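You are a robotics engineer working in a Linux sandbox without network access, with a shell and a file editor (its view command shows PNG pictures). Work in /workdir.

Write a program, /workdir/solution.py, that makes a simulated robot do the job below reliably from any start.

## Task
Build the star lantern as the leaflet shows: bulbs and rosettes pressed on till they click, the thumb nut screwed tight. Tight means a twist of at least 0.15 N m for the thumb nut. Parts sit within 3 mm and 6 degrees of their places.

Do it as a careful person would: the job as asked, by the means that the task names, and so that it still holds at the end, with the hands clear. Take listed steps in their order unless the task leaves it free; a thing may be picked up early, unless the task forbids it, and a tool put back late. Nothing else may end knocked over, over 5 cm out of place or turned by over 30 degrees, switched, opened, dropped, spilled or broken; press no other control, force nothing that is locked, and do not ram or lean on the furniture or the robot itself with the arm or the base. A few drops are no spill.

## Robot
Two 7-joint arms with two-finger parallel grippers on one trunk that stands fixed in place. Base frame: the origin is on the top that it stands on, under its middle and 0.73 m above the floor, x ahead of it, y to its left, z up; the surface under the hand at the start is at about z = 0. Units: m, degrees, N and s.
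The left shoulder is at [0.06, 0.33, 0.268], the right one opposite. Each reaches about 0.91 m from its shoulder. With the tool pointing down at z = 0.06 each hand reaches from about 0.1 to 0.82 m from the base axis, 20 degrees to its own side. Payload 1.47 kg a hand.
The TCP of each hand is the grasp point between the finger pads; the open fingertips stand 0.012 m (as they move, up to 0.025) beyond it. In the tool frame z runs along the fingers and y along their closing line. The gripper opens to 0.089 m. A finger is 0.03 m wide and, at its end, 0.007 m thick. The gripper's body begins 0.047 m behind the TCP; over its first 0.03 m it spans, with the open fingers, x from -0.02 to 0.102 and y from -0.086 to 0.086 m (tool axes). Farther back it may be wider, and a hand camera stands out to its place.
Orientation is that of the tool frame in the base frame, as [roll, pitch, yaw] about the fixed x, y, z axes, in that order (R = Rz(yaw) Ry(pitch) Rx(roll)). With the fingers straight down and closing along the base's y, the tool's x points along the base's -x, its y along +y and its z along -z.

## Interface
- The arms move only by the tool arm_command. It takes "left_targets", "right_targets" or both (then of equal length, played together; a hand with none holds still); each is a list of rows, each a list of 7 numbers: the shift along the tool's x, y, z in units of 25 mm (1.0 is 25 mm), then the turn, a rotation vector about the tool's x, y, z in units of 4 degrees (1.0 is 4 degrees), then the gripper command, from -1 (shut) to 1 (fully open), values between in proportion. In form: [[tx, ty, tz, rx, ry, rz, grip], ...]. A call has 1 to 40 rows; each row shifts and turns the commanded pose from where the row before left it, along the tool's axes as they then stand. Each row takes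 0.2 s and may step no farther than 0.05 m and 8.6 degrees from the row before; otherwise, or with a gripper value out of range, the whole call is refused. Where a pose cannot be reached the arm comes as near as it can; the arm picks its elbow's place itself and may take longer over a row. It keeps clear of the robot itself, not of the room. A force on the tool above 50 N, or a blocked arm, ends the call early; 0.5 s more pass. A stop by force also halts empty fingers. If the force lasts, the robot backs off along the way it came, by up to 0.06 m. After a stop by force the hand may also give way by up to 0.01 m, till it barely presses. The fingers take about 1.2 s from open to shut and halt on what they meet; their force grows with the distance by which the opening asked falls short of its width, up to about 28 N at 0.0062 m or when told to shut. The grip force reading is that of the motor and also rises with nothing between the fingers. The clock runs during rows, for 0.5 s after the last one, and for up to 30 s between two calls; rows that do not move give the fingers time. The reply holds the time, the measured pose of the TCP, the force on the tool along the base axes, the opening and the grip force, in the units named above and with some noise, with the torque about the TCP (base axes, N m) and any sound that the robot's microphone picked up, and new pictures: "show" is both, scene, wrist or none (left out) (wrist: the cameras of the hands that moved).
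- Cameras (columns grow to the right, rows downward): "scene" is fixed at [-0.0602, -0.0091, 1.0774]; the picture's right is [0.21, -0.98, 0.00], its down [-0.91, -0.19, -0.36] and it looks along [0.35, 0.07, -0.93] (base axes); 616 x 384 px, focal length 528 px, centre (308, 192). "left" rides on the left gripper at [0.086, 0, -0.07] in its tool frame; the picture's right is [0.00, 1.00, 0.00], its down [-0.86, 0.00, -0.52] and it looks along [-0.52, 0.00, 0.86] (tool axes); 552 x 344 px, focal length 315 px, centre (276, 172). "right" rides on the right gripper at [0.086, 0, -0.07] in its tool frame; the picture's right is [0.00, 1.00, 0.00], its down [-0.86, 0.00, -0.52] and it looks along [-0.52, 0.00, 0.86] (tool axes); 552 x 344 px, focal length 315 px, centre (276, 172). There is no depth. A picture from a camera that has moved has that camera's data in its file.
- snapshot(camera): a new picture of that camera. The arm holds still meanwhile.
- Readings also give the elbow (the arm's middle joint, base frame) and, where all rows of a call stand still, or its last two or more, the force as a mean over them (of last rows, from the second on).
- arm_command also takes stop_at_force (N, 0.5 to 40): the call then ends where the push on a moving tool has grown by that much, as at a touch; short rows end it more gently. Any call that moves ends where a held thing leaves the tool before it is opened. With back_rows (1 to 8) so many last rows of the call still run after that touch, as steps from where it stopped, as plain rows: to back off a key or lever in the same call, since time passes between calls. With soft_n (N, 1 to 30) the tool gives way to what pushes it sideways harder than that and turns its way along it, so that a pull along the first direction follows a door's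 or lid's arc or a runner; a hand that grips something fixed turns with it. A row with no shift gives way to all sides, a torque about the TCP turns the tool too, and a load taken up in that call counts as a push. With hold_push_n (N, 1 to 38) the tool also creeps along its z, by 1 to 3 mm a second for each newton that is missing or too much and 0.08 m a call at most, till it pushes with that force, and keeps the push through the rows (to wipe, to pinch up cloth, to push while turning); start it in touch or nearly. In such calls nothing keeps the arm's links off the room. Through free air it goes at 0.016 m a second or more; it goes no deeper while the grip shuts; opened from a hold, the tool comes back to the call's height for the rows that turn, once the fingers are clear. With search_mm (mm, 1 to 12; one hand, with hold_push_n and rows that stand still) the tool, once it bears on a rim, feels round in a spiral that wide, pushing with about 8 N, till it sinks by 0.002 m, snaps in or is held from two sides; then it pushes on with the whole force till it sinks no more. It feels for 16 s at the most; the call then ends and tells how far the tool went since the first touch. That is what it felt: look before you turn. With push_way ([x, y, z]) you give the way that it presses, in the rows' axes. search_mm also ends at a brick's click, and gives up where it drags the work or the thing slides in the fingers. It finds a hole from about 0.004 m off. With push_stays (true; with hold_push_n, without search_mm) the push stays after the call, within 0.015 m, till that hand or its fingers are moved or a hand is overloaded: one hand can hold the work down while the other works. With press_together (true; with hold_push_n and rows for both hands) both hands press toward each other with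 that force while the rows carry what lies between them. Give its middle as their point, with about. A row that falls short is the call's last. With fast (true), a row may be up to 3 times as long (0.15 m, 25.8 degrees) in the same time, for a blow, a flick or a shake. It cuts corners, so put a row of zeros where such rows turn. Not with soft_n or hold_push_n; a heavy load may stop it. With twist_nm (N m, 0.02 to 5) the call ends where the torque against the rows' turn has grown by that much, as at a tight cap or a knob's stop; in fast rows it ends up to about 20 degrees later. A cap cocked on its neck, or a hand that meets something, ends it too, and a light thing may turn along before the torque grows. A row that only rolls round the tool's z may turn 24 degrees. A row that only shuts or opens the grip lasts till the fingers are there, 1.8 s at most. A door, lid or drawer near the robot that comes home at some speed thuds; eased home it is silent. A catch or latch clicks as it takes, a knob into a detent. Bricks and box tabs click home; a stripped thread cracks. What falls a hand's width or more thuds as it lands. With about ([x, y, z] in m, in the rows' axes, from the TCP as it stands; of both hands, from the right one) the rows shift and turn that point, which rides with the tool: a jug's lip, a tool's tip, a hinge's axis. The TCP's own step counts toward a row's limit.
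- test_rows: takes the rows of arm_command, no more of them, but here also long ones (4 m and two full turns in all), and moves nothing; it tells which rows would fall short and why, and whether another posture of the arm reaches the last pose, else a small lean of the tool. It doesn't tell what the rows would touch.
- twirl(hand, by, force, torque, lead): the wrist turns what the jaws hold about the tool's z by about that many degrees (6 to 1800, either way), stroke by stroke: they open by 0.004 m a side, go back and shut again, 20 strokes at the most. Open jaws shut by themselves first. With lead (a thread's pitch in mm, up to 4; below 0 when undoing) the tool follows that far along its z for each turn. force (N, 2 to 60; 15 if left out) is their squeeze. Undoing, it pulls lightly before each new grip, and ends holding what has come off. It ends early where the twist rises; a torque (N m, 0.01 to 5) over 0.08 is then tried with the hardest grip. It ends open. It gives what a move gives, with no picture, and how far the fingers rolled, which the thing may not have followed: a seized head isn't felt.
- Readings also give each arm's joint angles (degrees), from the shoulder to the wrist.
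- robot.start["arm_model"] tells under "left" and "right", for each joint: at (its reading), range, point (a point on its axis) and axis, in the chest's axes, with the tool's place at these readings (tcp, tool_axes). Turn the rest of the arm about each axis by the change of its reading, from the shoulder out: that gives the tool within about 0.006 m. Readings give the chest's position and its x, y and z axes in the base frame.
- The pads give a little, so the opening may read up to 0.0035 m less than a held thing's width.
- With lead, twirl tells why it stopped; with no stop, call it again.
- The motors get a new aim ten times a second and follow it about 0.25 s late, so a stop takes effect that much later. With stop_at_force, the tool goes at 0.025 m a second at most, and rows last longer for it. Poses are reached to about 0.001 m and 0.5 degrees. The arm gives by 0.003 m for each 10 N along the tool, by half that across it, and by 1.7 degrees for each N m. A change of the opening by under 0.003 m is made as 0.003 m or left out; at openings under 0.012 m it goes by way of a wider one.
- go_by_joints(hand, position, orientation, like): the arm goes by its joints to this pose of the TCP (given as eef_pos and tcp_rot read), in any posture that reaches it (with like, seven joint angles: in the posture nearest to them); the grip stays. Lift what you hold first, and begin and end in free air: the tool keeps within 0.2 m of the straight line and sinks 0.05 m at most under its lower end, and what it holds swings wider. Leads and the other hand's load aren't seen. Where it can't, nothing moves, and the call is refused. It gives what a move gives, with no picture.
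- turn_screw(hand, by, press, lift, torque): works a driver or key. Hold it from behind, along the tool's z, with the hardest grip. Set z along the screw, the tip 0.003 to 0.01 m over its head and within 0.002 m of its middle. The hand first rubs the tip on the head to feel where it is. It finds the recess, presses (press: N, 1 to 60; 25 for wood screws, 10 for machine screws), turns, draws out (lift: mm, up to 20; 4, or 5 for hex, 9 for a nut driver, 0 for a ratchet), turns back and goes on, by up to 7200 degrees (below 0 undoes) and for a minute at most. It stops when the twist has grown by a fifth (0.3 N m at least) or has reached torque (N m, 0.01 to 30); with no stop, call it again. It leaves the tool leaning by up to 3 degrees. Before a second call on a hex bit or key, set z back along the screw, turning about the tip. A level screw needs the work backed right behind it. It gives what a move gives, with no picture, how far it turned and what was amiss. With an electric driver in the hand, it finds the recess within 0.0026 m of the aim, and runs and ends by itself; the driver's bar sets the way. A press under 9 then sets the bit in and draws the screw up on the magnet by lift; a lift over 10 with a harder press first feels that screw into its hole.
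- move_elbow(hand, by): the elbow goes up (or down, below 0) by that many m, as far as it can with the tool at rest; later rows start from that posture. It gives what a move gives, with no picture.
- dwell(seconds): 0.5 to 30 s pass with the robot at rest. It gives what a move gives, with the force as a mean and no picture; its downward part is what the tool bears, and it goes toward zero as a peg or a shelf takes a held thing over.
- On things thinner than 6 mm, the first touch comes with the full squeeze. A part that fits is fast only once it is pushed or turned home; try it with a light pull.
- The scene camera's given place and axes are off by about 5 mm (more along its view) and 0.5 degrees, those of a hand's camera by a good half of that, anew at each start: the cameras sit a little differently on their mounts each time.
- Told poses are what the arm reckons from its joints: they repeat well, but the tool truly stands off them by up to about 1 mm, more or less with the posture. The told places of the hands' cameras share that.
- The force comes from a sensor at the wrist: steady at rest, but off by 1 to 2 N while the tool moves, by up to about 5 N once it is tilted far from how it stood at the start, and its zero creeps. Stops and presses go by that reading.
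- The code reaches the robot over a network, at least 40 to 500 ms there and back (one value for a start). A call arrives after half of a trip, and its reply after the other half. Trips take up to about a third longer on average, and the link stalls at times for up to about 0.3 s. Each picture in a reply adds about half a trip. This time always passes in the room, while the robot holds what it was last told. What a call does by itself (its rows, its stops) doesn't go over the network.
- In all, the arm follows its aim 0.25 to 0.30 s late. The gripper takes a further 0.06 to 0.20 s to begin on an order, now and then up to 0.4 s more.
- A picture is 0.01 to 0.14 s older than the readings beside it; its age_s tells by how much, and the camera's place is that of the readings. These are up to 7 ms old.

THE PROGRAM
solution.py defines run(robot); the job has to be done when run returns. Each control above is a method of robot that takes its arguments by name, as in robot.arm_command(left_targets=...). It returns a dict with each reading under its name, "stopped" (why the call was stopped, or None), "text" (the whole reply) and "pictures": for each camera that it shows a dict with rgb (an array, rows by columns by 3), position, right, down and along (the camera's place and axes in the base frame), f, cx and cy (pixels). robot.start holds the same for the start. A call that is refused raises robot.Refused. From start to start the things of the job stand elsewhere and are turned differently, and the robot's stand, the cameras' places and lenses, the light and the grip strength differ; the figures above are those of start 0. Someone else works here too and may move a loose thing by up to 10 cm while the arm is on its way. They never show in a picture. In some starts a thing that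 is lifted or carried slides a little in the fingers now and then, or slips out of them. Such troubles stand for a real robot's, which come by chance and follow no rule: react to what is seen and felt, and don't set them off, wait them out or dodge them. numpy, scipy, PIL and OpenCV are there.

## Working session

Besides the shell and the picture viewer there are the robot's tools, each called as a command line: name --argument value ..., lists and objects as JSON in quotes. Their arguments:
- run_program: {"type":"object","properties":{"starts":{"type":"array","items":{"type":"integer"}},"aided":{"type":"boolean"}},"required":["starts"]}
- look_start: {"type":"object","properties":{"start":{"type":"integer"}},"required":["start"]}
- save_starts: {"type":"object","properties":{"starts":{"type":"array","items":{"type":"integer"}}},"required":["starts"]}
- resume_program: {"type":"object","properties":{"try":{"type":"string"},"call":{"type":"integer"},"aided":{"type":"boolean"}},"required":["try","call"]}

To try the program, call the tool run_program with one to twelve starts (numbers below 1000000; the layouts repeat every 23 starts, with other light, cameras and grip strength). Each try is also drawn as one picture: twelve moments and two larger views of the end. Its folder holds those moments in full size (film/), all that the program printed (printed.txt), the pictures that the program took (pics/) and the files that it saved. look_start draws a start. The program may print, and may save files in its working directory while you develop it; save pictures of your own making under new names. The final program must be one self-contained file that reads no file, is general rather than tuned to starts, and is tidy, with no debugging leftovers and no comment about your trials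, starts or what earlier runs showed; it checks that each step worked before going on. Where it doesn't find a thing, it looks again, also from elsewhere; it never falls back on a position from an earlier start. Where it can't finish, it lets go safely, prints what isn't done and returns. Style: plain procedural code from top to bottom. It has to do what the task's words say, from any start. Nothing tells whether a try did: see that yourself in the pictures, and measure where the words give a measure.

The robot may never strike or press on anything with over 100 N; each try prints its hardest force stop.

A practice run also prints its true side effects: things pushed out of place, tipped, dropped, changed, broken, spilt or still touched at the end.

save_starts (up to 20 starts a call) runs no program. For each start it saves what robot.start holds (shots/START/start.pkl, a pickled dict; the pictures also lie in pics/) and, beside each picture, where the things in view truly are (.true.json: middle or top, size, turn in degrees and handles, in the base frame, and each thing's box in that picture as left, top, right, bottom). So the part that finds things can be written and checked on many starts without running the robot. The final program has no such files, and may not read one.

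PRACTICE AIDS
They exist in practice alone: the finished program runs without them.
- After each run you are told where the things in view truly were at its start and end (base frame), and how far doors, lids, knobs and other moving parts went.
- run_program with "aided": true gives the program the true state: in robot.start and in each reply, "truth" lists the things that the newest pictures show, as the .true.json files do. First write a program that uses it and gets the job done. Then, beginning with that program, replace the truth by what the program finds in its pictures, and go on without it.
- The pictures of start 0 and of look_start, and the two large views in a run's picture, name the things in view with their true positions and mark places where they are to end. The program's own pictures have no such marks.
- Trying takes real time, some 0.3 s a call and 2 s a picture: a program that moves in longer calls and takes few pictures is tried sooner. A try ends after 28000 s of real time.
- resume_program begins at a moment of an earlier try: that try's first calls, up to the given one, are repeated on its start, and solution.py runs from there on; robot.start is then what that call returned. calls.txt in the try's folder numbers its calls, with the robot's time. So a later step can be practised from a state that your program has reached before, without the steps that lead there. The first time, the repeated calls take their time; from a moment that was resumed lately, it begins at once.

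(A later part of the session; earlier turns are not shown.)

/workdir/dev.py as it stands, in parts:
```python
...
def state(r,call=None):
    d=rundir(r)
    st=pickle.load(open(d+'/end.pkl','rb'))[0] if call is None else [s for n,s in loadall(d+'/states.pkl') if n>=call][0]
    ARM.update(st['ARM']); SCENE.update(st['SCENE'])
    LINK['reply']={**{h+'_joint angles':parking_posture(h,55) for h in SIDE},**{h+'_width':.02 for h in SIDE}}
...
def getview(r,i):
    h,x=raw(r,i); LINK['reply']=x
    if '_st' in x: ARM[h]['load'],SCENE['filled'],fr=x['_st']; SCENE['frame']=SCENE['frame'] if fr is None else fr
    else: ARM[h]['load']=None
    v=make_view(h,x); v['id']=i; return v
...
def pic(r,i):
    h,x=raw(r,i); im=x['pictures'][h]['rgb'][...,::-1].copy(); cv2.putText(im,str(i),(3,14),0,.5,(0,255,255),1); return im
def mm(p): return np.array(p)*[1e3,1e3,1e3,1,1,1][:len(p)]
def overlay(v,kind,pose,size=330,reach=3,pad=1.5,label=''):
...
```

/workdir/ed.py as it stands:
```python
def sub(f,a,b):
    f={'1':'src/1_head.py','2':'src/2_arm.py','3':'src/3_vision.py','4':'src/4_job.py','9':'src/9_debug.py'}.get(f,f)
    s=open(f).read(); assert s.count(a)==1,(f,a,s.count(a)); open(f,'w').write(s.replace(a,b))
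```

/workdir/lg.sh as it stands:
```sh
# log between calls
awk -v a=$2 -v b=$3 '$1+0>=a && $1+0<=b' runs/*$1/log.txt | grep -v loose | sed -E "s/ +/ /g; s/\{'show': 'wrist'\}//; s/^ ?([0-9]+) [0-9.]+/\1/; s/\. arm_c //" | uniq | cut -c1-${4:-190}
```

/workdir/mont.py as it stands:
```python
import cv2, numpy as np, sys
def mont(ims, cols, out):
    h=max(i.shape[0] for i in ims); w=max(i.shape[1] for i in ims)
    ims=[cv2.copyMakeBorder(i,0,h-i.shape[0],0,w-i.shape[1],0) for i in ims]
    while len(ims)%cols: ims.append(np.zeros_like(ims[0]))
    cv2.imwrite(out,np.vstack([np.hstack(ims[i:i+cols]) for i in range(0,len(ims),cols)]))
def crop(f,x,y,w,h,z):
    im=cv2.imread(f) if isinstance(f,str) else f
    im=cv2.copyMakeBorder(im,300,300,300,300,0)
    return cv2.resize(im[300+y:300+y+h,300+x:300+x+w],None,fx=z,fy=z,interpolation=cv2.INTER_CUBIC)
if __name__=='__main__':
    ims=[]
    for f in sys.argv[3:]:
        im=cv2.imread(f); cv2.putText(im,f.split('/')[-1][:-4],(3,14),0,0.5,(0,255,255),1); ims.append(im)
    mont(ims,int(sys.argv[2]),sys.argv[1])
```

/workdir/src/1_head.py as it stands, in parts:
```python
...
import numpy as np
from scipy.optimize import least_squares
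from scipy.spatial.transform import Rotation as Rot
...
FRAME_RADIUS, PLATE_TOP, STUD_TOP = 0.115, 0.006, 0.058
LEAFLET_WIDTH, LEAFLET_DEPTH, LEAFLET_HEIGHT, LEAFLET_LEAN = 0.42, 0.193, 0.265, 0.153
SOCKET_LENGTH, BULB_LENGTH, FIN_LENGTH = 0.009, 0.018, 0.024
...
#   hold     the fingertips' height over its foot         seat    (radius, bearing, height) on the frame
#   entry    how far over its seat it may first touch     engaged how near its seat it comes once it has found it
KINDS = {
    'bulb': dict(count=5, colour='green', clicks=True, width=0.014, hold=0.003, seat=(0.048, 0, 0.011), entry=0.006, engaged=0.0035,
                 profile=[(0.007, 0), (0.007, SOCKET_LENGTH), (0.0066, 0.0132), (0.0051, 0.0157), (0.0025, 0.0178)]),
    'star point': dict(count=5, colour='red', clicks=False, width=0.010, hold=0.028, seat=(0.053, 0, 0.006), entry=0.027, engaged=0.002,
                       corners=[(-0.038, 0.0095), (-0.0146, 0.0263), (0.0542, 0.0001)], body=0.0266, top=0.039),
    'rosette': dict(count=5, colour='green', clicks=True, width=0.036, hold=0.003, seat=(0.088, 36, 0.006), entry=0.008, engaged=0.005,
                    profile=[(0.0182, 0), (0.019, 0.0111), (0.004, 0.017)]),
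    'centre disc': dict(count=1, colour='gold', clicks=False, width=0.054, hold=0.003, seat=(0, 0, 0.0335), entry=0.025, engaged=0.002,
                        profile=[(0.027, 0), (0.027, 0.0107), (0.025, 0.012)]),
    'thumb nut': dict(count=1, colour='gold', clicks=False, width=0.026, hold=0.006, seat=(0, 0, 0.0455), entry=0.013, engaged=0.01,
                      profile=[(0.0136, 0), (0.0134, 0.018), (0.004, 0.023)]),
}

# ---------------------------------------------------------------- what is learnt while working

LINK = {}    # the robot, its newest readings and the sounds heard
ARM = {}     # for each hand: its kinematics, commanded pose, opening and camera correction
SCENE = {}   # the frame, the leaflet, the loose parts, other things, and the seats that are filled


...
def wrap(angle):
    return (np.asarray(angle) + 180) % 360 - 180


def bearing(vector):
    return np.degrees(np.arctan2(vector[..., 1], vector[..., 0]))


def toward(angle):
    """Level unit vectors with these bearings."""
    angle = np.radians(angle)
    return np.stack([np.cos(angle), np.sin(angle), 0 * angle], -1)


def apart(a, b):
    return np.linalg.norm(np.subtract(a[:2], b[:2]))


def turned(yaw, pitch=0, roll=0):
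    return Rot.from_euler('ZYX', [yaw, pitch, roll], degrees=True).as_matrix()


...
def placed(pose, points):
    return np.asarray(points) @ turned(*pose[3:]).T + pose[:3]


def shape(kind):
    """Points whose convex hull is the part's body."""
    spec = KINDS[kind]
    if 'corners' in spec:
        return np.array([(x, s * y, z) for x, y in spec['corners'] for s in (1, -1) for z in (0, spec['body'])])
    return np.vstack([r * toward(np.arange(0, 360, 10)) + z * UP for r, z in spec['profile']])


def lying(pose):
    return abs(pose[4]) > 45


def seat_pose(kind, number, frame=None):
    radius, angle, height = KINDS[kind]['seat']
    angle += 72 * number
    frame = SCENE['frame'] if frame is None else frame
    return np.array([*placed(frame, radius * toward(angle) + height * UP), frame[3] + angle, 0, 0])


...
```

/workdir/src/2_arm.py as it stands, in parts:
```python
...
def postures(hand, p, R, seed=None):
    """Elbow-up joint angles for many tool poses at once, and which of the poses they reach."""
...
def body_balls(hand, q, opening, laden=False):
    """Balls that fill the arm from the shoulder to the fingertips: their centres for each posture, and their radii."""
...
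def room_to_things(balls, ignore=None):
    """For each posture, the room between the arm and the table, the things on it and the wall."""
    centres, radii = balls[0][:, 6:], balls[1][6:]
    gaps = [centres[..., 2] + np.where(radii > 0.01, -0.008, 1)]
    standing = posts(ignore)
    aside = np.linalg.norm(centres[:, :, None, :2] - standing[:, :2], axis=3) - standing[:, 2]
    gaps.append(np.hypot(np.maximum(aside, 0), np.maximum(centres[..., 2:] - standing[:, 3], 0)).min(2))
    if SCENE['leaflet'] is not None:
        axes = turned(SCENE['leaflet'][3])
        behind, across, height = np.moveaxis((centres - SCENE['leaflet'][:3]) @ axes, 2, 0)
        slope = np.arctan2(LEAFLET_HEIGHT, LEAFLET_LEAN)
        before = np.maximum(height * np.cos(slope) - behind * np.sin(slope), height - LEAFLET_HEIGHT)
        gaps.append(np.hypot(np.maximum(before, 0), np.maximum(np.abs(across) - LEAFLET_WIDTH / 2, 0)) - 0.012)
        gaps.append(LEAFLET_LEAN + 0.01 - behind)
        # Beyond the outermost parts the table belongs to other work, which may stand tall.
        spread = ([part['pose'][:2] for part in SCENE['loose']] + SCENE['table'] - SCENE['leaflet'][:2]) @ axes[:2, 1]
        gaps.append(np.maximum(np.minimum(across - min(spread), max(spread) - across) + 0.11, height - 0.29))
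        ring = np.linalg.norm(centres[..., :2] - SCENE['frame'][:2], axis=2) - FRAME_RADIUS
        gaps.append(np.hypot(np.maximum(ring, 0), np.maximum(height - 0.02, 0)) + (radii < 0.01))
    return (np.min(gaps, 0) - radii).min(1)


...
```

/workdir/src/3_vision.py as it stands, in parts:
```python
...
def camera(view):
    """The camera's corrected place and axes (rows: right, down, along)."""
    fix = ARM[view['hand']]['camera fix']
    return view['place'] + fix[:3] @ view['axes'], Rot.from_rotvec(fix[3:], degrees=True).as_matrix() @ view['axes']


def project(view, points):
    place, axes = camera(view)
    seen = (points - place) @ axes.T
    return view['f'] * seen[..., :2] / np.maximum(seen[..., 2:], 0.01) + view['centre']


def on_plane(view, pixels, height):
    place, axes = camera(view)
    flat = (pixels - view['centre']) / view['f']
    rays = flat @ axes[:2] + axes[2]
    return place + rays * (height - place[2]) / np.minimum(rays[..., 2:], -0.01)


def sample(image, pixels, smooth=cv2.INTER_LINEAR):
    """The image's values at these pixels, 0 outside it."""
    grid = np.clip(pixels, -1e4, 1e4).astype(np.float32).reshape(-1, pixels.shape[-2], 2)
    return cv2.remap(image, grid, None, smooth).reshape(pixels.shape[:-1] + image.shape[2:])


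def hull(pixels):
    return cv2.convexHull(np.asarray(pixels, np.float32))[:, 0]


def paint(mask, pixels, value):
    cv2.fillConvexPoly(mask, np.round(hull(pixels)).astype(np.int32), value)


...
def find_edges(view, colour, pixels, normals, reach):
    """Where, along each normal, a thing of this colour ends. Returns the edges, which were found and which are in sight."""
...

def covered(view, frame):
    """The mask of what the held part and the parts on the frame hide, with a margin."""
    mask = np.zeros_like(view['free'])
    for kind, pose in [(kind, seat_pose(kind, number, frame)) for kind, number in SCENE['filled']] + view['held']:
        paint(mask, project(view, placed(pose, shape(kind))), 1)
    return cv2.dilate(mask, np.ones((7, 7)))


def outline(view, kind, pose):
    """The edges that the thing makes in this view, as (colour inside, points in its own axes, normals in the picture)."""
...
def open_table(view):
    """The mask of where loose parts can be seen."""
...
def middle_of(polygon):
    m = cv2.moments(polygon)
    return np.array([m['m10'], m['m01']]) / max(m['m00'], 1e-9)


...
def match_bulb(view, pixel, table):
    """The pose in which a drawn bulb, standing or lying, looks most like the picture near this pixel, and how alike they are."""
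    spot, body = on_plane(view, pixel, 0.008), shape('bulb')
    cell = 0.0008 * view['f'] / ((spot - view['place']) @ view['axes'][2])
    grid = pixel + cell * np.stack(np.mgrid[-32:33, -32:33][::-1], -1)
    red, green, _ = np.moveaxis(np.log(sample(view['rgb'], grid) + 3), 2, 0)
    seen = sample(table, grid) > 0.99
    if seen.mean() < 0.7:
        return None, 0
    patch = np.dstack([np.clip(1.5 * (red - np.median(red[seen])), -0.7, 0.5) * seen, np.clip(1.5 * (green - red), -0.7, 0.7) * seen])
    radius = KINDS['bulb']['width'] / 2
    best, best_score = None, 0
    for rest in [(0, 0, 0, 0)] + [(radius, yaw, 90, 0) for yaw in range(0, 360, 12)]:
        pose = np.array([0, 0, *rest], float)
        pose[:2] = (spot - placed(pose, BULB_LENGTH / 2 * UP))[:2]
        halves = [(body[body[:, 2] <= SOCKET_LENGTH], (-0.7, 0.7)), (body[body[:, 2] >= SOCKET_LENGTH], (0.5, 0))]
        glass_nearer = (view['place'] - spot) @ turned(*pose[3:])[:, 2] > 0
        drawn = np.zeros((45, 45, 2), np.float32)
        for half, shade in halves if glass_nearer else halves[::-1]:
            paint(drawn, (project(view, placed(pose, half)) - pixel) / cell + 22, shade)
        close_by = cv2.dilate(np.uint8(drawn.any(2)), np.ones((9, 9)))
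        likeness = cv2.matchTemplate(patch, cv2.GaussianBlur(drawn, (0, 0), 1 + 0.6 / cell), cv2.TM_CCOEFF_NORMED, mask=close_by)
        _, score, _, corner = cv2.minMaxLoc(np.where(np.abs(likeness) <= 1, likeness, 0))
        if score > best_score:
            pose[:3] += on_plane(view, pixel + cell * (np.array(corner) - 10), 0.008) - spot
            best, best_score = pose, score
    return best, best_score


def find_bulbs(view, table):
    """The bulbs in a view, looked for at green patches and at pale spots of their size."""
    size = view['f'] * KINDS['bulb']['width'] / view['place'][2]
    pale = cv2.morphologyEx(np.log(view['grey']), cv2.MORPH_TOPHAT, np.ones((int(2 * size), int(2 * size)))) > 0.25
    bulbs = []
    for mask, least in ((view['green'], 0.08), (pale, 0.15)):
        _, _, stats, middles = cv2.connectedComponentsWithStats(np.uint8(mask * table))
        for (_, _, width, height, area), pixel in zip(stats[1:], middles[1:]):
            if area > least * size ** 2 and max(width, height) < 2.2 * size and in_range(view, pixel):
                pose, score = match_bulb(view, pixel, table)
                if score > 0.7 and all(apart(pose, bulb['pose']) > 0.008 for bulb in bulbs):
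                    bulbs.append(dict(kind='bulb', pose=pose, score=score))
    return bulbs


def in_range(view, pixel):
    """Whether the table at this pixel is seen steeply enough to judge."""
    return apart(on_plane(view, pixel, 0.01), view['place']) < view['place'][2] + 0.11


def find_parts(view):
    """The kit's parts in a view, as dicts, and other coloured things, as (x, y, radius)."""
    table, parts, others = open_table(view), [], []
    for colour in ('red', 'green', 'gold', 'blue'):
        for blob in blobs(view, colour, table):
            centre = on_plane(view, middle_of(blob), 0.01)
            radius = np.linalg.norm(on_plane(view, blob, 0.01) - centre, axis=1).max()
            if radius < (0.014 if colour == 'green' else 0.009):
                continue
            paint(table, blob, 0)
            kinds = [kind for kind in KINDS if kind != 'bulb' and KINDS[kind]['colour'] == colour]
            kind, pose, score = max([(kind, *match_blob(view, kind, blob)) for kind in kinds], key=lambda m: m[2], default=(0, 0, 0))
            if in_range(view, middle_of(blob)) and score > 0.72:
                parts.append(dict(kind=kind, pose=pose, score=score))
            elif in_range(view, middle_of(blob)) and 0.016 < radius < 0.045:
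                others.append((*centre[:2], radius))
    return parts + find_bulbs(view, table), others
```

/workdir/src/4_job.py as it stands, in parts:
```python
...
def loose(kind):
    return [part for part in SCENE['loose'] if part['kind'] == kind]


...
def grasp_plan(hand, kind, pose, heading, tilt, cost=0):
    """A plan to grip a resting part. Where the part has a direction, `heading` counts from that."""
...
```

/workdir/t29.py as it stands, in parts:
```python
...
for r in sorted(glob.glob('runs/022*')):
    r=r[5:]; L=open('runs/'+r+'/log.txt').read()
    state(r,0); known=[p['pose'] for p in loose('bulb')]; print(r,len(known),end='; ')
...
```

View /workdir/v/a.png

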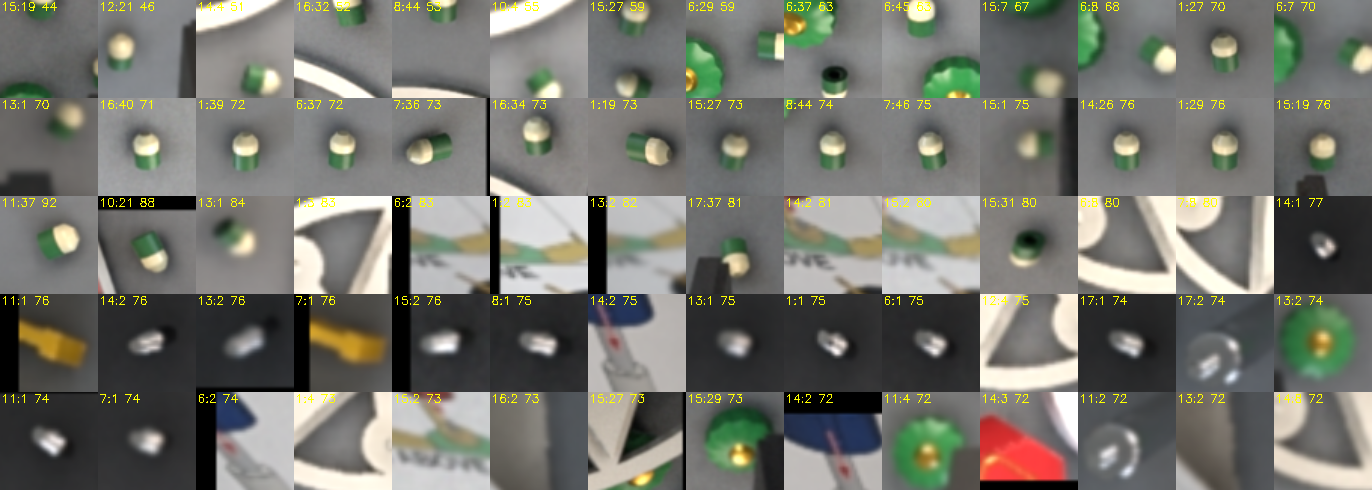

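```bash
cd /workdir && python3 - <<'E'
from ed import sub
sub('3',"""        close_by = cv2.dilate(np.uint8(drawn.any(2)), np.ones((9, 9)))
        likeness = cv2.matchTemplate(patch, cv2.GaussianBlur(drawn, (0, 0), 1 + 0.6 / cell), cv2.TM_CCOEFF_NORMED, mask=close_by)
        _, score, _, corner = cv2.minMaxLoc(np.where(np.abs(likeness) <= 1, likeness, 0))
""","""        likeness = cv2.matchTemplate(patch, cv2.GaussianBlur(drawn, (0, 0), 1 + 0.6 / cell), cv2.TM_CCOEFF_NORMED)
        _, score, _, corner = cv2.minMaxLoc(likeness)
""")
E
cat > t31.py <<'E'
from dev import *
state('022_start17'); print(mm(SCENE['leaflet']),[(p['kind'][:3],mm(p['pose'])[[0,1,3]]) for p in loose('bulb')],np.array(SCENE['others'])*1e3,np.array(SCENE['table'])*1e3)
part=[p for p in loose('bulb') if p['pose'][0]>.5][0]
for h in range(0,360,30):
  for t in (0,20,-20,35):
    pl=grasp_plan('left','bulb',part['pose'],h,t)
    g=[]
    for p,R in pl['poses']:
        q,ok=postures('left',np.array([p]),np.array([R])); room_to_things(body_balls('left',q,pl['opening']),part); g.append(LINK['gaps'][0])
    g=np.min(g,0)
    if g[2]>-.008: print(h,t,ok,np.round(1000*g))
mont([pic('022_start17',i) for i in (1,2)],2,'v/a.png')
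E
python3 t31.py
```

```text
[506.9  96.3   0.    1.5   0.    0. ] [('bul', array([544.1, 337.7,  48. ]))] [[226.8 508.3  37.4]] [[ 544.1  337.7]
 [ 418.1  378.7]
 [ 413.7  379.5]
 [ 348.9  378.7]
 [ 344.7  378.3]
 [  60.   330. ]
 [  51.9  200.8]
 [  60.  -330. ]
 [ 274.3 -397.3]
 [ 530.6 -342.1]]
30 -20 [ True] [ 34.  78.  -2.  39.  -6. 248.]
60 0 [ True] [ 39.  83.  -7.  53.  41. 220.]
60 -20 [ True] [ 34.  77.  -2.  59.  -4. 229.]
90 -20 [ True] [ 34.  43.  -6.  78.  32. 215.]
180 35 [ True] [ 36.  91.  -4. -74. -18. 237.]
210 20 [ True] [ 40.  78.  -6.  39.  14. 208.]
210 35 [ True] [ 36.  77.  -5.  18. -41. 238.]
```

View /workdir/v/a.png

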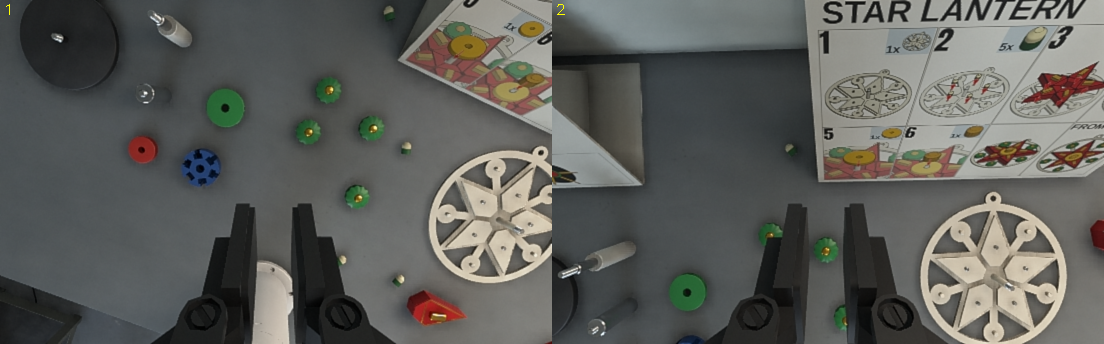

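```bash
cd /workdir && bash lg.sh 022_start12 113 150 130 | grep -v -E "ranked|view" | cut -c1-100 | head -60; python3 - <<'E'
from dev import *
mont([pic('022_start12',i) for i in (26,27,29,31)],2,'v/a.png')
E
```

```text
113 r [365.9 24.7 139.8] F [-0.1, 0.2, -0.3] w 20.5 
114 r [366. 24.8 139.4] F [-0.2, 0.1, -0.3] w 20.5  
114 MOUNTED? bulb 4
114 fit frame [27] [351.9 71.8 -0.9 356.8 0. 0. ] moved [ 1. -0.9 0. 0.4 0. 0. ] share 0.08
114 fit bulb [27] [366.3 26.2 10. 644.2 0. 0. ] moved [ 3.6 -0. 0. -0.2 0. 0. ] share 0.64
114 PRESS_HOME right bulb 4
115 . go_by r [362.7 26.1 139.4] F [-0.1, -0.1, -0.2] w 20.5 [ 48 6 2 126 0 48 143] 
117 r [362.7 26.1 139.6] F [-0.1, 0.0, -0.1] w 20.5  
117 fit frame [28] [351. 72.4 -0.9 357.7 0. 0. ] moved [ 0.2 -0.3 0.1 1.3 0. 0. ] share 0.10
117 REFIND_FRAME
118 r [362.6 25.8 140.5] F [0.0, -0.2, -0.1] w 14.4 
119 . go_by r [284.4 111.2 316.6] F [-0.2, 0.5, 0.0] w 14.4 [ 72 6 3 97 -25 84 109] 
121 r [284.6 111.1 316.6] F [-0.1, 0.1, -0.2] w 14.4  
121 fit frame [29] [378.5 82.3 1. 332.7 0. 0. ] moved [ 0.5 0.3 1. -0.3 0. 0. ] share 1.00
121 end refind_frame None
122 r [284.6 111.1 316.6] F [-0.1, 0.3, -0.2] w 20.5 
123 . go_by r [371. 35.1 140.5] F [-0.2, -0.3, 0.2] w 20.5 [ 49 8 1 122 0 50 131] 
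125 r [371. 35. 140.3] F [-0.1, 0.0, 0.0] w 20.5  
125 fit frame [30] [377.8 82.3 -0.4 332.7 0. 0. ] moved [-0.7 -0.1 -1.5 -0. 0. 0. ] share 0.98
126 r [369.7 34.6 65.7] F [-0.3, 0.0, -0.1] w 20.5 
127 r [369.7 34.6 66. ] F [-0.2, 0.0, -0.1] w 0.0 
128 r [372.7 38.6 62.9] F [-0.2, 0.0, 0.1] w 0.0 
129 r [370.5 35.2 52.8] F [0.0, -0.1, 8.0] w 0.0 
130 r [370.4 35.1 52.7] F [0.1, 0.7, 14.0] w 0.0 
131 r [370.3 35.1 52.5] F [-0.6, -0.3, 20.6] w 0.0 
132 r [370.3 35. 52.3] F [-1.4, -0.4, 27.7] w 0.0 
133 r [370. 34.9 52.3] F [-0.4, -1.2, 33.3] w 0.0 
134 r [370. 34.9 52.1] F [-1.5, -1.5, 41.3] w 0.0 
135 r [372.6 38.4 63.2] F [-0.1, 0.0, -0.2] w 0.0 
136 r [372.6 38.4 139.9] F [-0.3, -0.1, 0.0] w 0.0 
136 end press_home False
136 PRESS_HOME right bulb 4
137 r [372.6 38.5 139.9] F [-0.3, 0.0, -0.3] w 20.9 
138 . go_by r [370. 34.9 139.9] F [-0.3, 0.1, -0.1] w 20.9 [ 49 8 1 123 0 50 131] 
140 r [370. 35.1 139.7] F [-0.1, 0.2, -0.2] w 20.9  
140 fit frame [31] [378. 82.3 -0.7 332.7 0. 0. ] moved [ 0.1 -0. -0.3 0. 0. 0. ] share 1.00
141 r [369.7 34.7 66.2] F [-0.1, 0.0, -0.1] w 20.9 
142 r [369.7 34.7 66.5] F [-0.1, 0.1, -0.2] w 0.0 
143 r [373.5 38.4 63. ] F [0.0, 0.0, -0.3] w 0.0 
144 r [370. 34.8 52.7] F [-0.7, -1.3, 9.1] w 0.0 
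145 r [369.9 34.8 52.5] F [-0.1, 0.4, 14.2] w 0.0 
146 r [369.9 34.7 52.3] F [-0.4, -0.3, 20.5] w 0.0 
147 r [369.7 34.7 52.2] F [-1.2, -1.5, 27.1] w 0.0 
148 r [369.6 34.6 52. ] F [-1.9, -1.3, 33.6] w 0.0 
149 r [369.5 34.5 51.8] F [-1.0, -0.7, 39.2] w 0.0 
150 r [369.5 34.5 51.7] F [-1.9, -0.4, 42.5] w 0.0 
```

View /workdir/v/a.png

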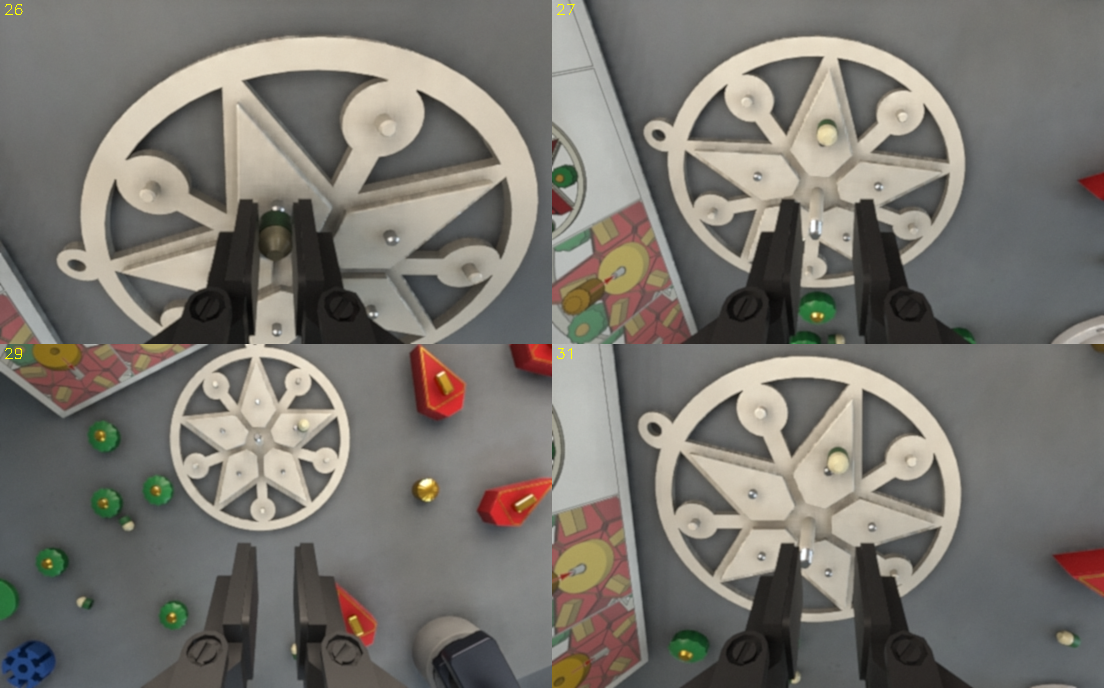

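```bash
cd /workdir && cat > t32.py <<'E'
from dev import *
import re
r='022_start6'; state(r); L=open('runs/'+r+'/log.txt').read()
ids=[int(v) for c,v in re.findall(r'(\d+) +[\d.]+ +view (\d+)',L) if int(c)>386]
ims=[]
for i in ids:
    v=getview(r,i); P=np.array([[.314,-.134,.02]]); c=project(v,P)
    if sample(v['free'],c)[0]>.9:
        d=np.linalg.norm(v['place']-P); w=int(v['f']*.14/d); im=cv2.resize(crop(pic(r,i),int(c[0,0])-w//2,int(c[0,1])-w//2,w,w,1),(180,180),interpolation=cv2.INTER_CUBIC); cv2.putText(im,'%d d%.2f'%(i,d),(3,14),0,.5,(0,255,255),1); ims.append((d,i,im))
print(len(ims)); ims=sorted(ims,key=lambda x:x[1])
mont([x[2] for x in ims[:21]],7,'v/a.png')
E
python3 t32.py; tail -12 runs/022_start6/printed.txt | cut -c1-400; grep -l "left the tool" runs/*/log.txt
```

```text
118
RuntimeError: a star point will not go on
filled 9 cpu 96
runs/012_start10/log.txt
runs/018_start0/log.txt
runs/018_start5/log.txt
runs/018_start9/log.txt
runs/022_start10/log.txt
runs/022_start15/log.txt
runs/022_start17/log.txt
runs/022_start6/log.txt
```

View /workdir/v/a.png

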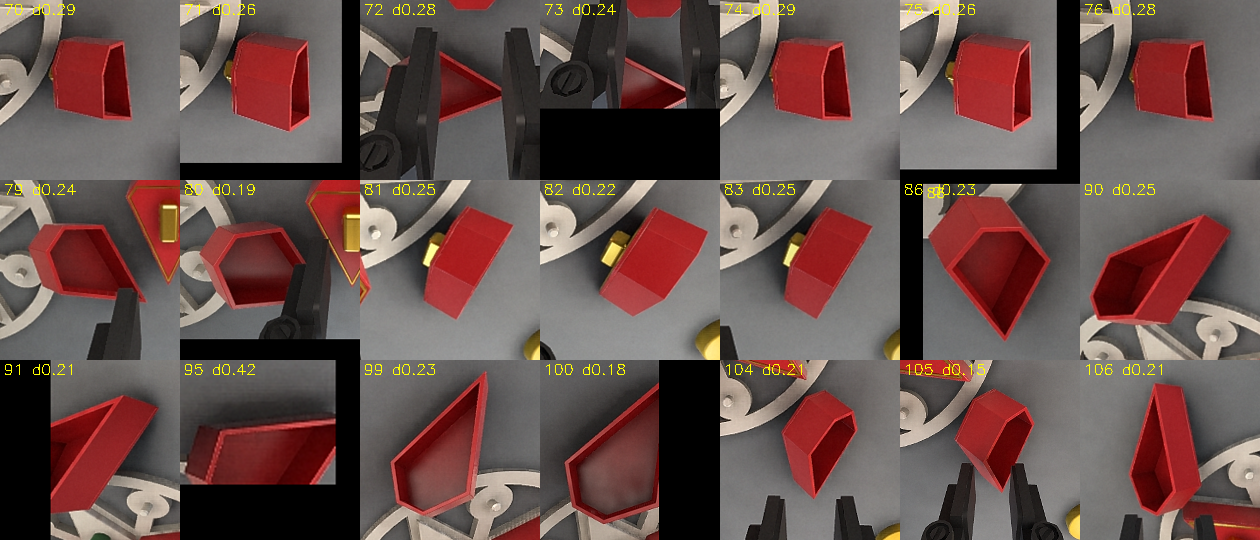

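```bash
cd /workdir && cat > t33.py <<'E'
from dev import *
import re
ims=[]
for kind in KINDS:
  n=0; sh=[]
  for r in sorted(sum([glob.glob('runs/%s*'%x) for x in sys.argv[1:]],[])):
    r=r[5:]; L=open('runs/'+r+'/log.txt').read(); state(r)
    for m in re.finditer(r'(\d+) +[\d.]+ PUT_ON (\w)(.*?)(SET_DOWN|MOUNTED|PRESS_HOME|TIGHTEN|end put_on)',L,re.S):
        F=re.findall(r'fit %s \[(\d+)\] \[([^\]]*)\] moved \[([^\]]*)\] share (\S+)\n'%kind,m[3]); S=re.findall(r'short (\S+)',m[3])
        if not F: continue
        v=getview(r,int(F[0][0])); k,p=v['held'][0]
        hit=[];off=[]
        for c,P,N in outline(v,k,p):
            if c=='white': continue
            U=project(v,placed(p,P)); E,f,vis=find_edges(v,c,U,N,10); off+=list(np.where(f,((E-U)*N).sum(1),20)[vis])
        off=np.array(off); s=np.mean(np.abs(off)<3.5); n+=1; sh.append(s)
        if s<.5:
            print(r,kind,F[0][0],'share %.2f'%s,len(off),np.percentile(off,[10,50,90]),F[0][2][:16],S[1:2],S[-1:]); 
            if len(ims)<18: ims.append(overlay(v,k,p,220,10,2.2 if k=='bulb' else 1.3,r[9:]+':'+F[0][0]))
  print(kind,n,100*np.percentile(sh,[0,5,10,50,100]))
mont(ims,6,'v/a.png')
E
python3 t33.py 022
```

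```text
bulb 69 [ 65.5  70.   76.3  96.4 100. ]
022_start10 star point 78 share 0.47 59 [-0.9  5.5 20. ] -0.1  0.   0.    ['0.7'] ['0.7']
022_start10 star point 95 share 0.48 58 [-0.6  9.3 20. ] 0.4 0.2 0.  0.2  ['-0.1'] ['-0.1']
022_start11 star point 85 share 0.43 58 [-1.2  7.7 20. ]  0.6 -0.7  0.    ['-0.4'] ['-0.4']
022_start6 star point 97 share 0.47 58 [-0.8  6.7 20. ] -0.1  0.2  0.  - ['4.5'] ['3.5']
022_start8 star point 72 share 0.48 62 [-1.5  7.3 20. ] -0.4  0.7  0.  - ['0.5'] ['0.5']
022_start8 star point 82 share 0.40 60 [-0.4  6.1 20. ] 0.6 0.4 0.  1.   ['4.8'] ['3.5']
022_start8 star point 86 share 0.49 61 [-1.8  9.  20. ] -0.6 -0.3  0.    ['0.4'] ['0.4']
star point 38 [ 40.  46.  48.  75. 100.]
rosette 25 [ 74.5  77.5  83.2  89.3 100. ]
centre disc 5 [86.2 86.4 86.7 87.7 90.6]
thumb nut 5 [59.6 62.8 66.  82.2 95.7]
```

View /workdir/v/a.png

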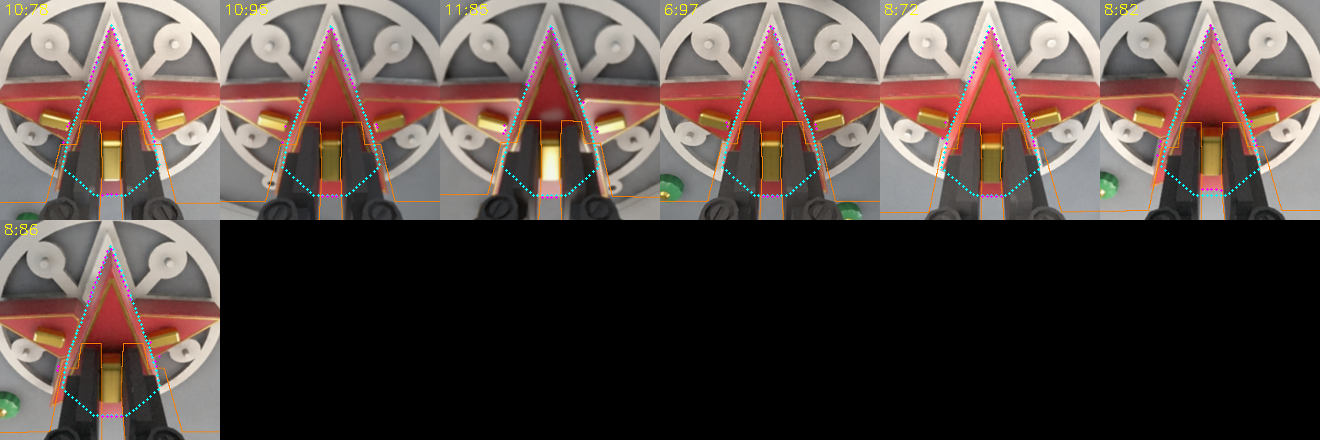

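```bash
cd /workdir && for r in 8 13; do awk '/ TIGHTEN /,/end tighten/' runs/022_start$r/log.txt | grep arm_c | sed -E 's/.*\[ *([-0-9.]+) +([-0-9.]+) +([-0-9.]+) *\] F \[[^,]*, [^,]*, ([^]]*)\].* w ([0-9]*).*/\3:\4(\5)/' | tr '\n' ' '; echo; grep "end tighten" runs/022_start$r/log.txt; done; bash lg.sh 022_start8 195 216 120 | grep -A3 search_mm | cut -c1-120
```

```text
83.7:4.7(26) 82.9:2.3(26) 82.8:0.3(37) 82.1:0.3(37) 82.2:0.0(37) 82.3:0.2(26) 82.3:3.4(26) 82.3:5.6(26) 81.1:3.4(26) 81.1:-0.1(26) 81.:0.1(37) 81.:-0.1(37) 81.:0.2(37) 81.:0.4(26) 81.:3.5(26) 79.9:2.3(26) 79.2:0.0(36) 78.8:-0.3(37) 79.2:0.0(37) 79.1:0.0(26) 79.1:3.7(26) 77.9:2.1(26) 77.4:0.3(37) 77.:0.1(37) 76.9:-0.2(37) 77.1:0.4(26) 77.:4.6(26) 75.9:2.9(26) 75.9:-0.1(26) 77.2:0.6(37) 77.3:0.4(37) 76.5:0.0(37) 76.6:0.4(26) 76.6:3.9(26) 75.4:2.7(26) 75.4:0.4(26) 76.4:0.2(37) 76.3:0.0(37) 76.2:0.2(37) 76.5:0.8(26) 76.5:2.1(26) 76.4:6.9(26) 76.4:4.3(26) 75.2:2.4(26) 74.:-0.1(36) 74.9:0.4(36) 74.5:0.2(36) 74.7:0.4(26) 74.7:5.0(26) 73.9:0.8(26) 73.9:6.8(26) 73.9:9.3(26) 73.9:9.1(26) 73.9:9.1(26) 73.9:9.2(26) 73.9:9.2(26) 73.9:9.1(26) 73.9:8.9(26) 73.9:8.9(26) 73.8:9.5(26) 73.4:2.0(26) 
 761 1243.3   end tighten 0.33
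83.9:4.9(26) 83.3:1.7(26) 81.6:0.4(37) 82.2:0.6(37) 81.7:0.1(37) 81.9:0.7(26) 81.9:4.0(26) 81.:3.1(26) 81.:0.4(26) 82.3:0.2(36) 82.4:0.2(36) 82.4:0.2(36) 82.5:0.4(26) 82.5:4.0(26) 81.2:3.5(26) 81.3:0.1(26) 82.4:0.1(37) 82.:0.3(37) 82.:0.2(37) 82.1:0.8(26) 82.1:3.7(26) 81.:2.5(26) 80.2:0.3(38) 80.:0.0(38) 80.1:0.1(38) 80.2:0.1(26) 80.2:3.7(26) 79.:3.7(26) 79.:0.3(26) 80.:0.0(37) 79.6:0.1(37) 79.6:-0.2(37) 79.9:0.4(26) 79.9:1.6(26) 79.8:6.5(26) 78.6:5.1(26) 78.6:0.5(26) 79.3:0.2(37) 79.2:0.3(37) 79.3:0.1(37) 79.3:0.7(26) 79.3:3.6(26) 78.4:2.7(26) 78.4:0.0(26) 79.4:0.1(37) 79.7:0.4(37) 79.4:0.2(37) 79.6:0.8(26) 79.6:4.9(26) 78.3:3.7(26) 78.6:-1.5(26) 79.9:0.2(37) 79.6:0.3(37) 79.7:0.1(37) 79.6:0.3(26) 79.5:3.8(26) 79.2:0.3(26) 79.2:6.2(26) 79.2:8.6(26) 79.2:8.6(26) 79.1:8.6(26) 79.1:8.4(26) 79.:8.3(26) 78.9:5.9(26) 78.9:6.3(26) 78.8:6.3(26) 78.7:6.4(26) 78.7:2.2(26) 
 718 1336.2   end tighten 0.28
206 r [366. 133.7 40.2] F [-2.5, 1.7, 6.0] w 13.7 {'hold_push_n': 9, 'search_mm': 3} the right tool went since the first
207 r [366.3 133.1 40.4] F [-2.3, 0.9, 2.9] w 13.7 
208 r [367. 132.5 40.3] F [-1.6, 0.7, 1.3] w 13.7 
208 short 0.6 [1.5 1.3]
```

```bash
cd /workdir && mkdir -p old22 && cp src/*.py old22/ && python3 - <<'E'
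from ed import sub
# ---- head
sub('1',"""#   entry    how far over its seat it may first touch     engaged how near its seat it comes once it has found it
""","""#   entry    how far over its seat it may first touch     engaged how near its seat it comes once it has found it
#   body     the height up to which it has its colour     clicks  whether it has to be pressed home
""")
s=open('src/1_head.py').read()
a=s.index("KINDS = {"); b=s.index("# ---------------------------------------------------------------- what is learnt")
s=s[:a]+'''KINDS = {
    'bulb': dict(
        count=5, colour='green', clicks=True, width=0.014, hold=0.003, seat=(0.048, 0, 0.011), entry=0.006, engaged=0.0038,
        body=SOCKET_LENGTH, profile=[(0.007, 0), (0.007, SOCKET_LENGTH), (0.0066, 0.0132), (0.0051, 0.0157), (0.0025, 0.0178)]),
    'star point': dict(
        count=5, colour='red', clicks=False, width=0.012, hold=0.028, seat=(0.052, 0, 0.006), entry=0.027, engaged=0.0022,
        body=0.0266, corners=[(-0.038, 0.0095), (-0.0146, 0.0263), (0.0542, 0.0001)], top=0.039),
    'rosette': dict(
        count=5, colour='green', clicks=True, width=0.036, hold=0.003, seat=(0.088, 36, 0.006), entry=0.008, engaged=0.004,
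        body=0.012, profile=[(0.0182, 0), (0.019, 0.0111), (0.004, 0.012), (0.004, 0.017)]),
    'centre disc': dict(
        count=1, colour='gold', clicks=False, width=0.054, hold=0.003, seat=(0, 0, 0.0335), entry=0.025, engaged=0.0028,
        body=0.012, profile=[(0.027, 0), (0.027, 0.0107), (0.025, 0.012)]),
    'thumb nut': dict(
        count=1, colour='gold', clicks=False, width=0.026, hold=0.006, seat=(0, 0, 0.0455), entry=0.013, engaged=0.01,
        body=0.023, profile=[(0.0136, 0), (0.0134, 0.018), (0.004, 0.023)]),
}

'''+s[b:]
s=s.replace('''def lying(pose):
''','''def pieces(kind):
    """Points whose hulls are the part's coloured body and what stands on that: glass, fin or bead."""
    spec, points = KINDS[kind], shape(kind)
    if 'corners' in spec:
        return points, np.array([(x * FIN_LENGTH / 2, y * spec['width'] / 2, z)
                                 for x in (1, -1) for y in (1, -1) for z in (spec['body'], spec['top'])])
    return points[points[:, 2] <= spec['body']], points[points[:, 2] >= spec['body']]


def lying(pose):
''')
s=s.rstrip('\n')+'''


def ground(points):
    """The height of the table or of the bare frame under these points."""
    local = (points - SCENE['frame'][:3]) @ turned(SCENE['frame'][3])
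    radius, angle = np.linalg.norm(local[..., :2], axis=-1), np.abs(wrap(5 * bearing(local))) / 5
    x, y, _ = np.moveaxis(radius[..., None] * toward(angle), -1, 0)
    u, v, _ = np.moveaxis(radius[..., None] * toward(36 - angle), -1, 0)
    to_peg, flank = np.hypot(u - 0.088, v), x + y / 0.379
    plate = (radius < FRAME_RADIUS) & ((radius > 0.104) | (to_peg < 0.016) | (v < 0.006) | (flank < 0.114))
    return np.select([np.hypot(x - 0.048, y) < 0.004, to_peg < 0.004, (flank < 0.096) & (v > 0.004), plate], [0.017, 0.014, 0.011, PLATE_TOP])
'''
open('src/1_head.py','w').write(s)
# ---- arm
sub('2',"np.maximum(np.abs(across) - LEAFLET_WIDTH / 2, 0)) - 0.012)","np.maximum(np.abs(across) - LEAFLET_WIDTH / 2, 0)) - 0.004)")
# ---- vision
sub('3',"""    for mask, least in ((view['green'], 0.08), (pale, 0.15)):""","""    for mask, least, convincing in ((view['green'], 0.08, 0.7), (pale, 0.15, 0.82)):""")
sub('3',"""                if score > 0.7 and all(apart(pose, bulb['pose']) > 0.008 for bulb in bulbs):
                    bulbs.append(dict(kind='bulb', pose=pose, score=score))
    return bulbs
""","""                if score > 0.5:
                    bulbs.append(dict(kind='bulb', pose=pose, score=score, sure=score > convincing))
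    bulbs.sort(key=lambda bulb: -bulb['score'] - bulb['sure'])
    return [bulb for i, bulb in enumerate(bulbs) if all(apart(bulb['pose'], better['pose']) > 0.012 for better in bulbs[:i])]
""")
sub('3',"""            if in_range(view, middle_of(blob)) and score > 0.72:
                parts.append(dict(kind=kind, pose=pose, score=score))""","""            if in_range(view, middle_of(blob)) and score > 0.72:
                parts.append(dict(kind=kind, pose=pose, score=score, sure=True))""")
sub('3',"""def covered(view, frame):
    \"\"\"The mask of what the held part and the parts on the frame hide, with a margin.\"\"\"
    mask = np.zeros_like(view['free'])
    for kind, pose in [(kind, seat_pose(kind, number, frame)) for kind, number in SCENE['filled']] + view['held']:
        paint(mask, project(view, placed(pose, shape(kind))), 1)
""","""def covered(view, frame, more=()):
    \"\"\"The mask of what the held part, the parts on the frame and any more (kind, pose) hide, with a margin.\"\"\"
    mask = np.zeros_like(view['free'])
    for kind, pose in [*[(kind, seat_pose(kind, number, frame)) for kind, number in SCENE['filled']], *view['held'], *more]:
        for piece in pieces(kind):
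            paint(mask, project(view, placed(pose, piece)), 1)
""")
sub('3',"""    spot, body = on_plane(view, pixel, 0.008), shape('bulb')
""","""    spot, halves = on_plane(view, pixel, 0.008), list(zip(pieces('bulb'), ((-0.7, 0.7), (0.5, 0))))
""")
sub('3',"""        halves = [(body[body[:, 2] <= SOCKET_LENGTH], (-0.7, 0.7)), (body[body[:, 2] >= SOCKET_LENGTH], (0.5, 0))]
""","")
sub('1',"from scipy.optimize import least_squares","from scipy.optimize import least_squares, minimize")
open('src/3_vision.py','a').write('''

def draw(canvas, body, top, top_in_front):
    """Draws a part from its pieces' pixels: 1 where its coloured body shows and 2 where its top does."""
    for pixels, label in ((body, 1), (top, 2)) if top_in_front else ((top, 2), (body, 1)):
        paint(canvas, pixels, label)
    return canvas


def shows(view, kind, pose):
    """Whether the picture has the part's colour where an upright part in this pose would be seen."""
    drawn = draw(np.zeros_like(view['free']), *[project(view, placed(pose, piece)) for piece in pieces(kind)], kind == 'bulb')
    expected = (drawn == 1) * view['free']
    return np.sum(expected * view[KINDS[kind]['colour']]) >= 0.25 * expected.sum()


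def unexplained(view):
    """The mask of where no known part is seen."""
    return open_table(view) * (1 - covered(view, SCENE['frame'], [(part['kind'], part['pose']) for part in SCENE['loose']]))


def stray_patches(view, kind):
    """The middles of the patches that have this kind's colour and about its size, and belong to no known part."""
    mask = cv2.morphologyEx(view[KINDS[kind]['colour']], cv2.MORPH_CLOSE, np.ones((5, 5))) * unexplained(view)
    _, _, stats, middles = cv2.connectedComponentsWithStats(np.uint8(mask))
    depths = (on_plane(view, middles, 0.015) - view['place']) @ view['axes'][2]
    sizes = stats[:, 4] * (depths / view['f']) ** 2 / cv2.contourArea(hull(shape(kind)[:, :2]))
    return [pixel for pixel, size in zip(middles[1:], sizes[1:]) if 0.15 < size < 2.5 and in_range(view, pixel)]


def locate_stray(views, kind, spot):
    """The point near this spot at which the lines of sight to a stray part meet, or None."""
    lines = []
    for view in views:
        near = [point for point in on_plane(view, np.reshape(stray_patches(view, kind), (-1, 2)), 0.015) if apart(point, spot) < 0.05]
        if near:
            point = min(near, key=lambda point: apart(point, spot))
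            sight = point - camera(view)[0]
            lines.append((np.eye(3) - np.outer(sight, sight) / (sight @ sight), point))
    if len(lines) < 2:
        return None
    return np.linalg.lstsq(np.vstack([across for across, _ in lines]), np.hstack([across @ point for across, point in lines]), rcond=None)[0]


def match_stray(views, kind, centre):
    """The pose, however it is tumbled, in which a part near this centre explains the pictures best, and how well (up to 1)."""
    body, top = pieces(kind)
    middle, size = body.mean(0), np.ptp(shape(kind), axis=0).max()
    crops = []
    for view in views:
        pixel, cell = project(view, centre), size / 40 * view['f'] / ((centre - view['place']) @ view['axes'][2])
        grid = pixel + cell * np.stack(np.mgrid[-40:41, -40:41][::-1], -1)
        own, gold = sample(view[KINDS[kind]['colour']], grid), sample(view['gold'], grid)
        top_reward = -own if kind == 'bulb' else 2 * gold - 1
        body_reward = 2 * own - 1 - gold * (KINDS[kind]['colour'] != 'gold')
        crops.append((view, pixel, cell, np.stack([body_reward, top_reward]) * sample(unexplained(view), grid)))
    most = sum(np.maximum(rewards.max(0), 0).sum() for *_, rewards in crops)

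    def mismatch(x, turn):
        R = (Rot.from_rotvec(x[3:]) * turn).as_matrix()
        foot, reward = centre + x[:3] * size / 2 - R @ middle, 0
        for view, pixel, cell, rewards in crops:
            pixels = (project(view, foot + np.vstack([body, top]) @ R.T) - pixel) / cell + 40
            in_front = (view['place'] - foot) @ R[:, 2] > KINDS[kind]['body']
            drawn = draw(np.zeros((81, 81), np.uint8), pixels[:len(body)], pixels[len(body):], in_front)
            reward += rewards[0][drawn == 1].sum() + rewards[1][drawn == 2].sum()
        return 1 - reward / max(most, 1)

    turns = [Rot.from_euler('ZYZ', [yaw, lean, spin], degrees=True) for lean in range(0, 181, 18)
             for yaw in np.arange(0, 360, 20 / max(np.sin(np.radians(lean)), 0.01))
             for spin in range(0, 360, 24 if kind == 'star point' else 360)]
    turns.sort(key=lambda turn: mismatch(np.zeros(6), turn))
    options = dict(initial_simplex=0.2 * np.eye(7, 6) - 0.03, maxfev=300)
    best, turn = min([(minimize(mismatch, np.zeros(6), (turn,), 'Nelder-Mead', options=options), turn) for turn in turns[:8]],
                     key=lambda found: found[0].fun)
    turn = Rot.from_rotvec(best.x[3:]) * turn
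    return np.r_[centre + best.x[:3] * size / 2 - turn.apply(middle), turn.as_euler('ZYX', degrees=True)], 1 - best.fun
''')
E
cat > t34.py <<'E'
from dev import *
r='022_start6'; state(r); SCENE['loose']=[p for p in SCENE['loose'] if p['kind']!='star point' or apart(p['pose'],(.314,-.134))>.05]
ims=[]
def show(vs,kind,pose):
    for v in vs:
        im=np.clip(v['rgb'][...,::-1],0,255).astype('u1').copy(); c=project(v,placed(pose,shape(kind).mean(0))); w=int(np.ptp(shape(kind),axis=0).max()*1.6*v['f']/np.linalg.norm(v['place']-pose[:3]))+10
        o=c.astype(int)-w//2; im=crop(im,*o,w,w,170/w)
        for p,col in zip(pieces(kind),((255,255,0),(255,0,255))): cv2.polylines(im,[np.round((hull(project(v,placed(pose,p)))-o+.5)*170/w-.5).astype(int)],True,col,1)
        ims.append(im)
if __name__=='__main__':
  for ids in ((70,79,81,86),(90,99,104,106)):
    vs=[getview(r,i) for i in ids]; t=time.time()
    c=locate_stray(vs,'star point',(.314,-.134)); pose,sc=match_stray(vs,'star point',c); print(mm(c),mm(pose),sc,time.time()-t,'lowest',1e3*placed(pose,shape('star point'))[:,2].min())
    show(vs,'star point',pose)
  mont(ims,8,'v/a.png')
E
python3 t34.py
```

```text
[ 326.4 -128.8   25.5] [ 324.2 -143.3   32.6 -143.    14.8  133.4] 0.6941067576408386 0.5894656181335449 lowest 0.20290388013005645
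[ 321.2 -132.8   17.6] [ 324.8 -141.7   32.9 -144.6   16.2  136.9] 0.9494056105613708 0.5779397487640381 lowest -0.9974652490623224
```

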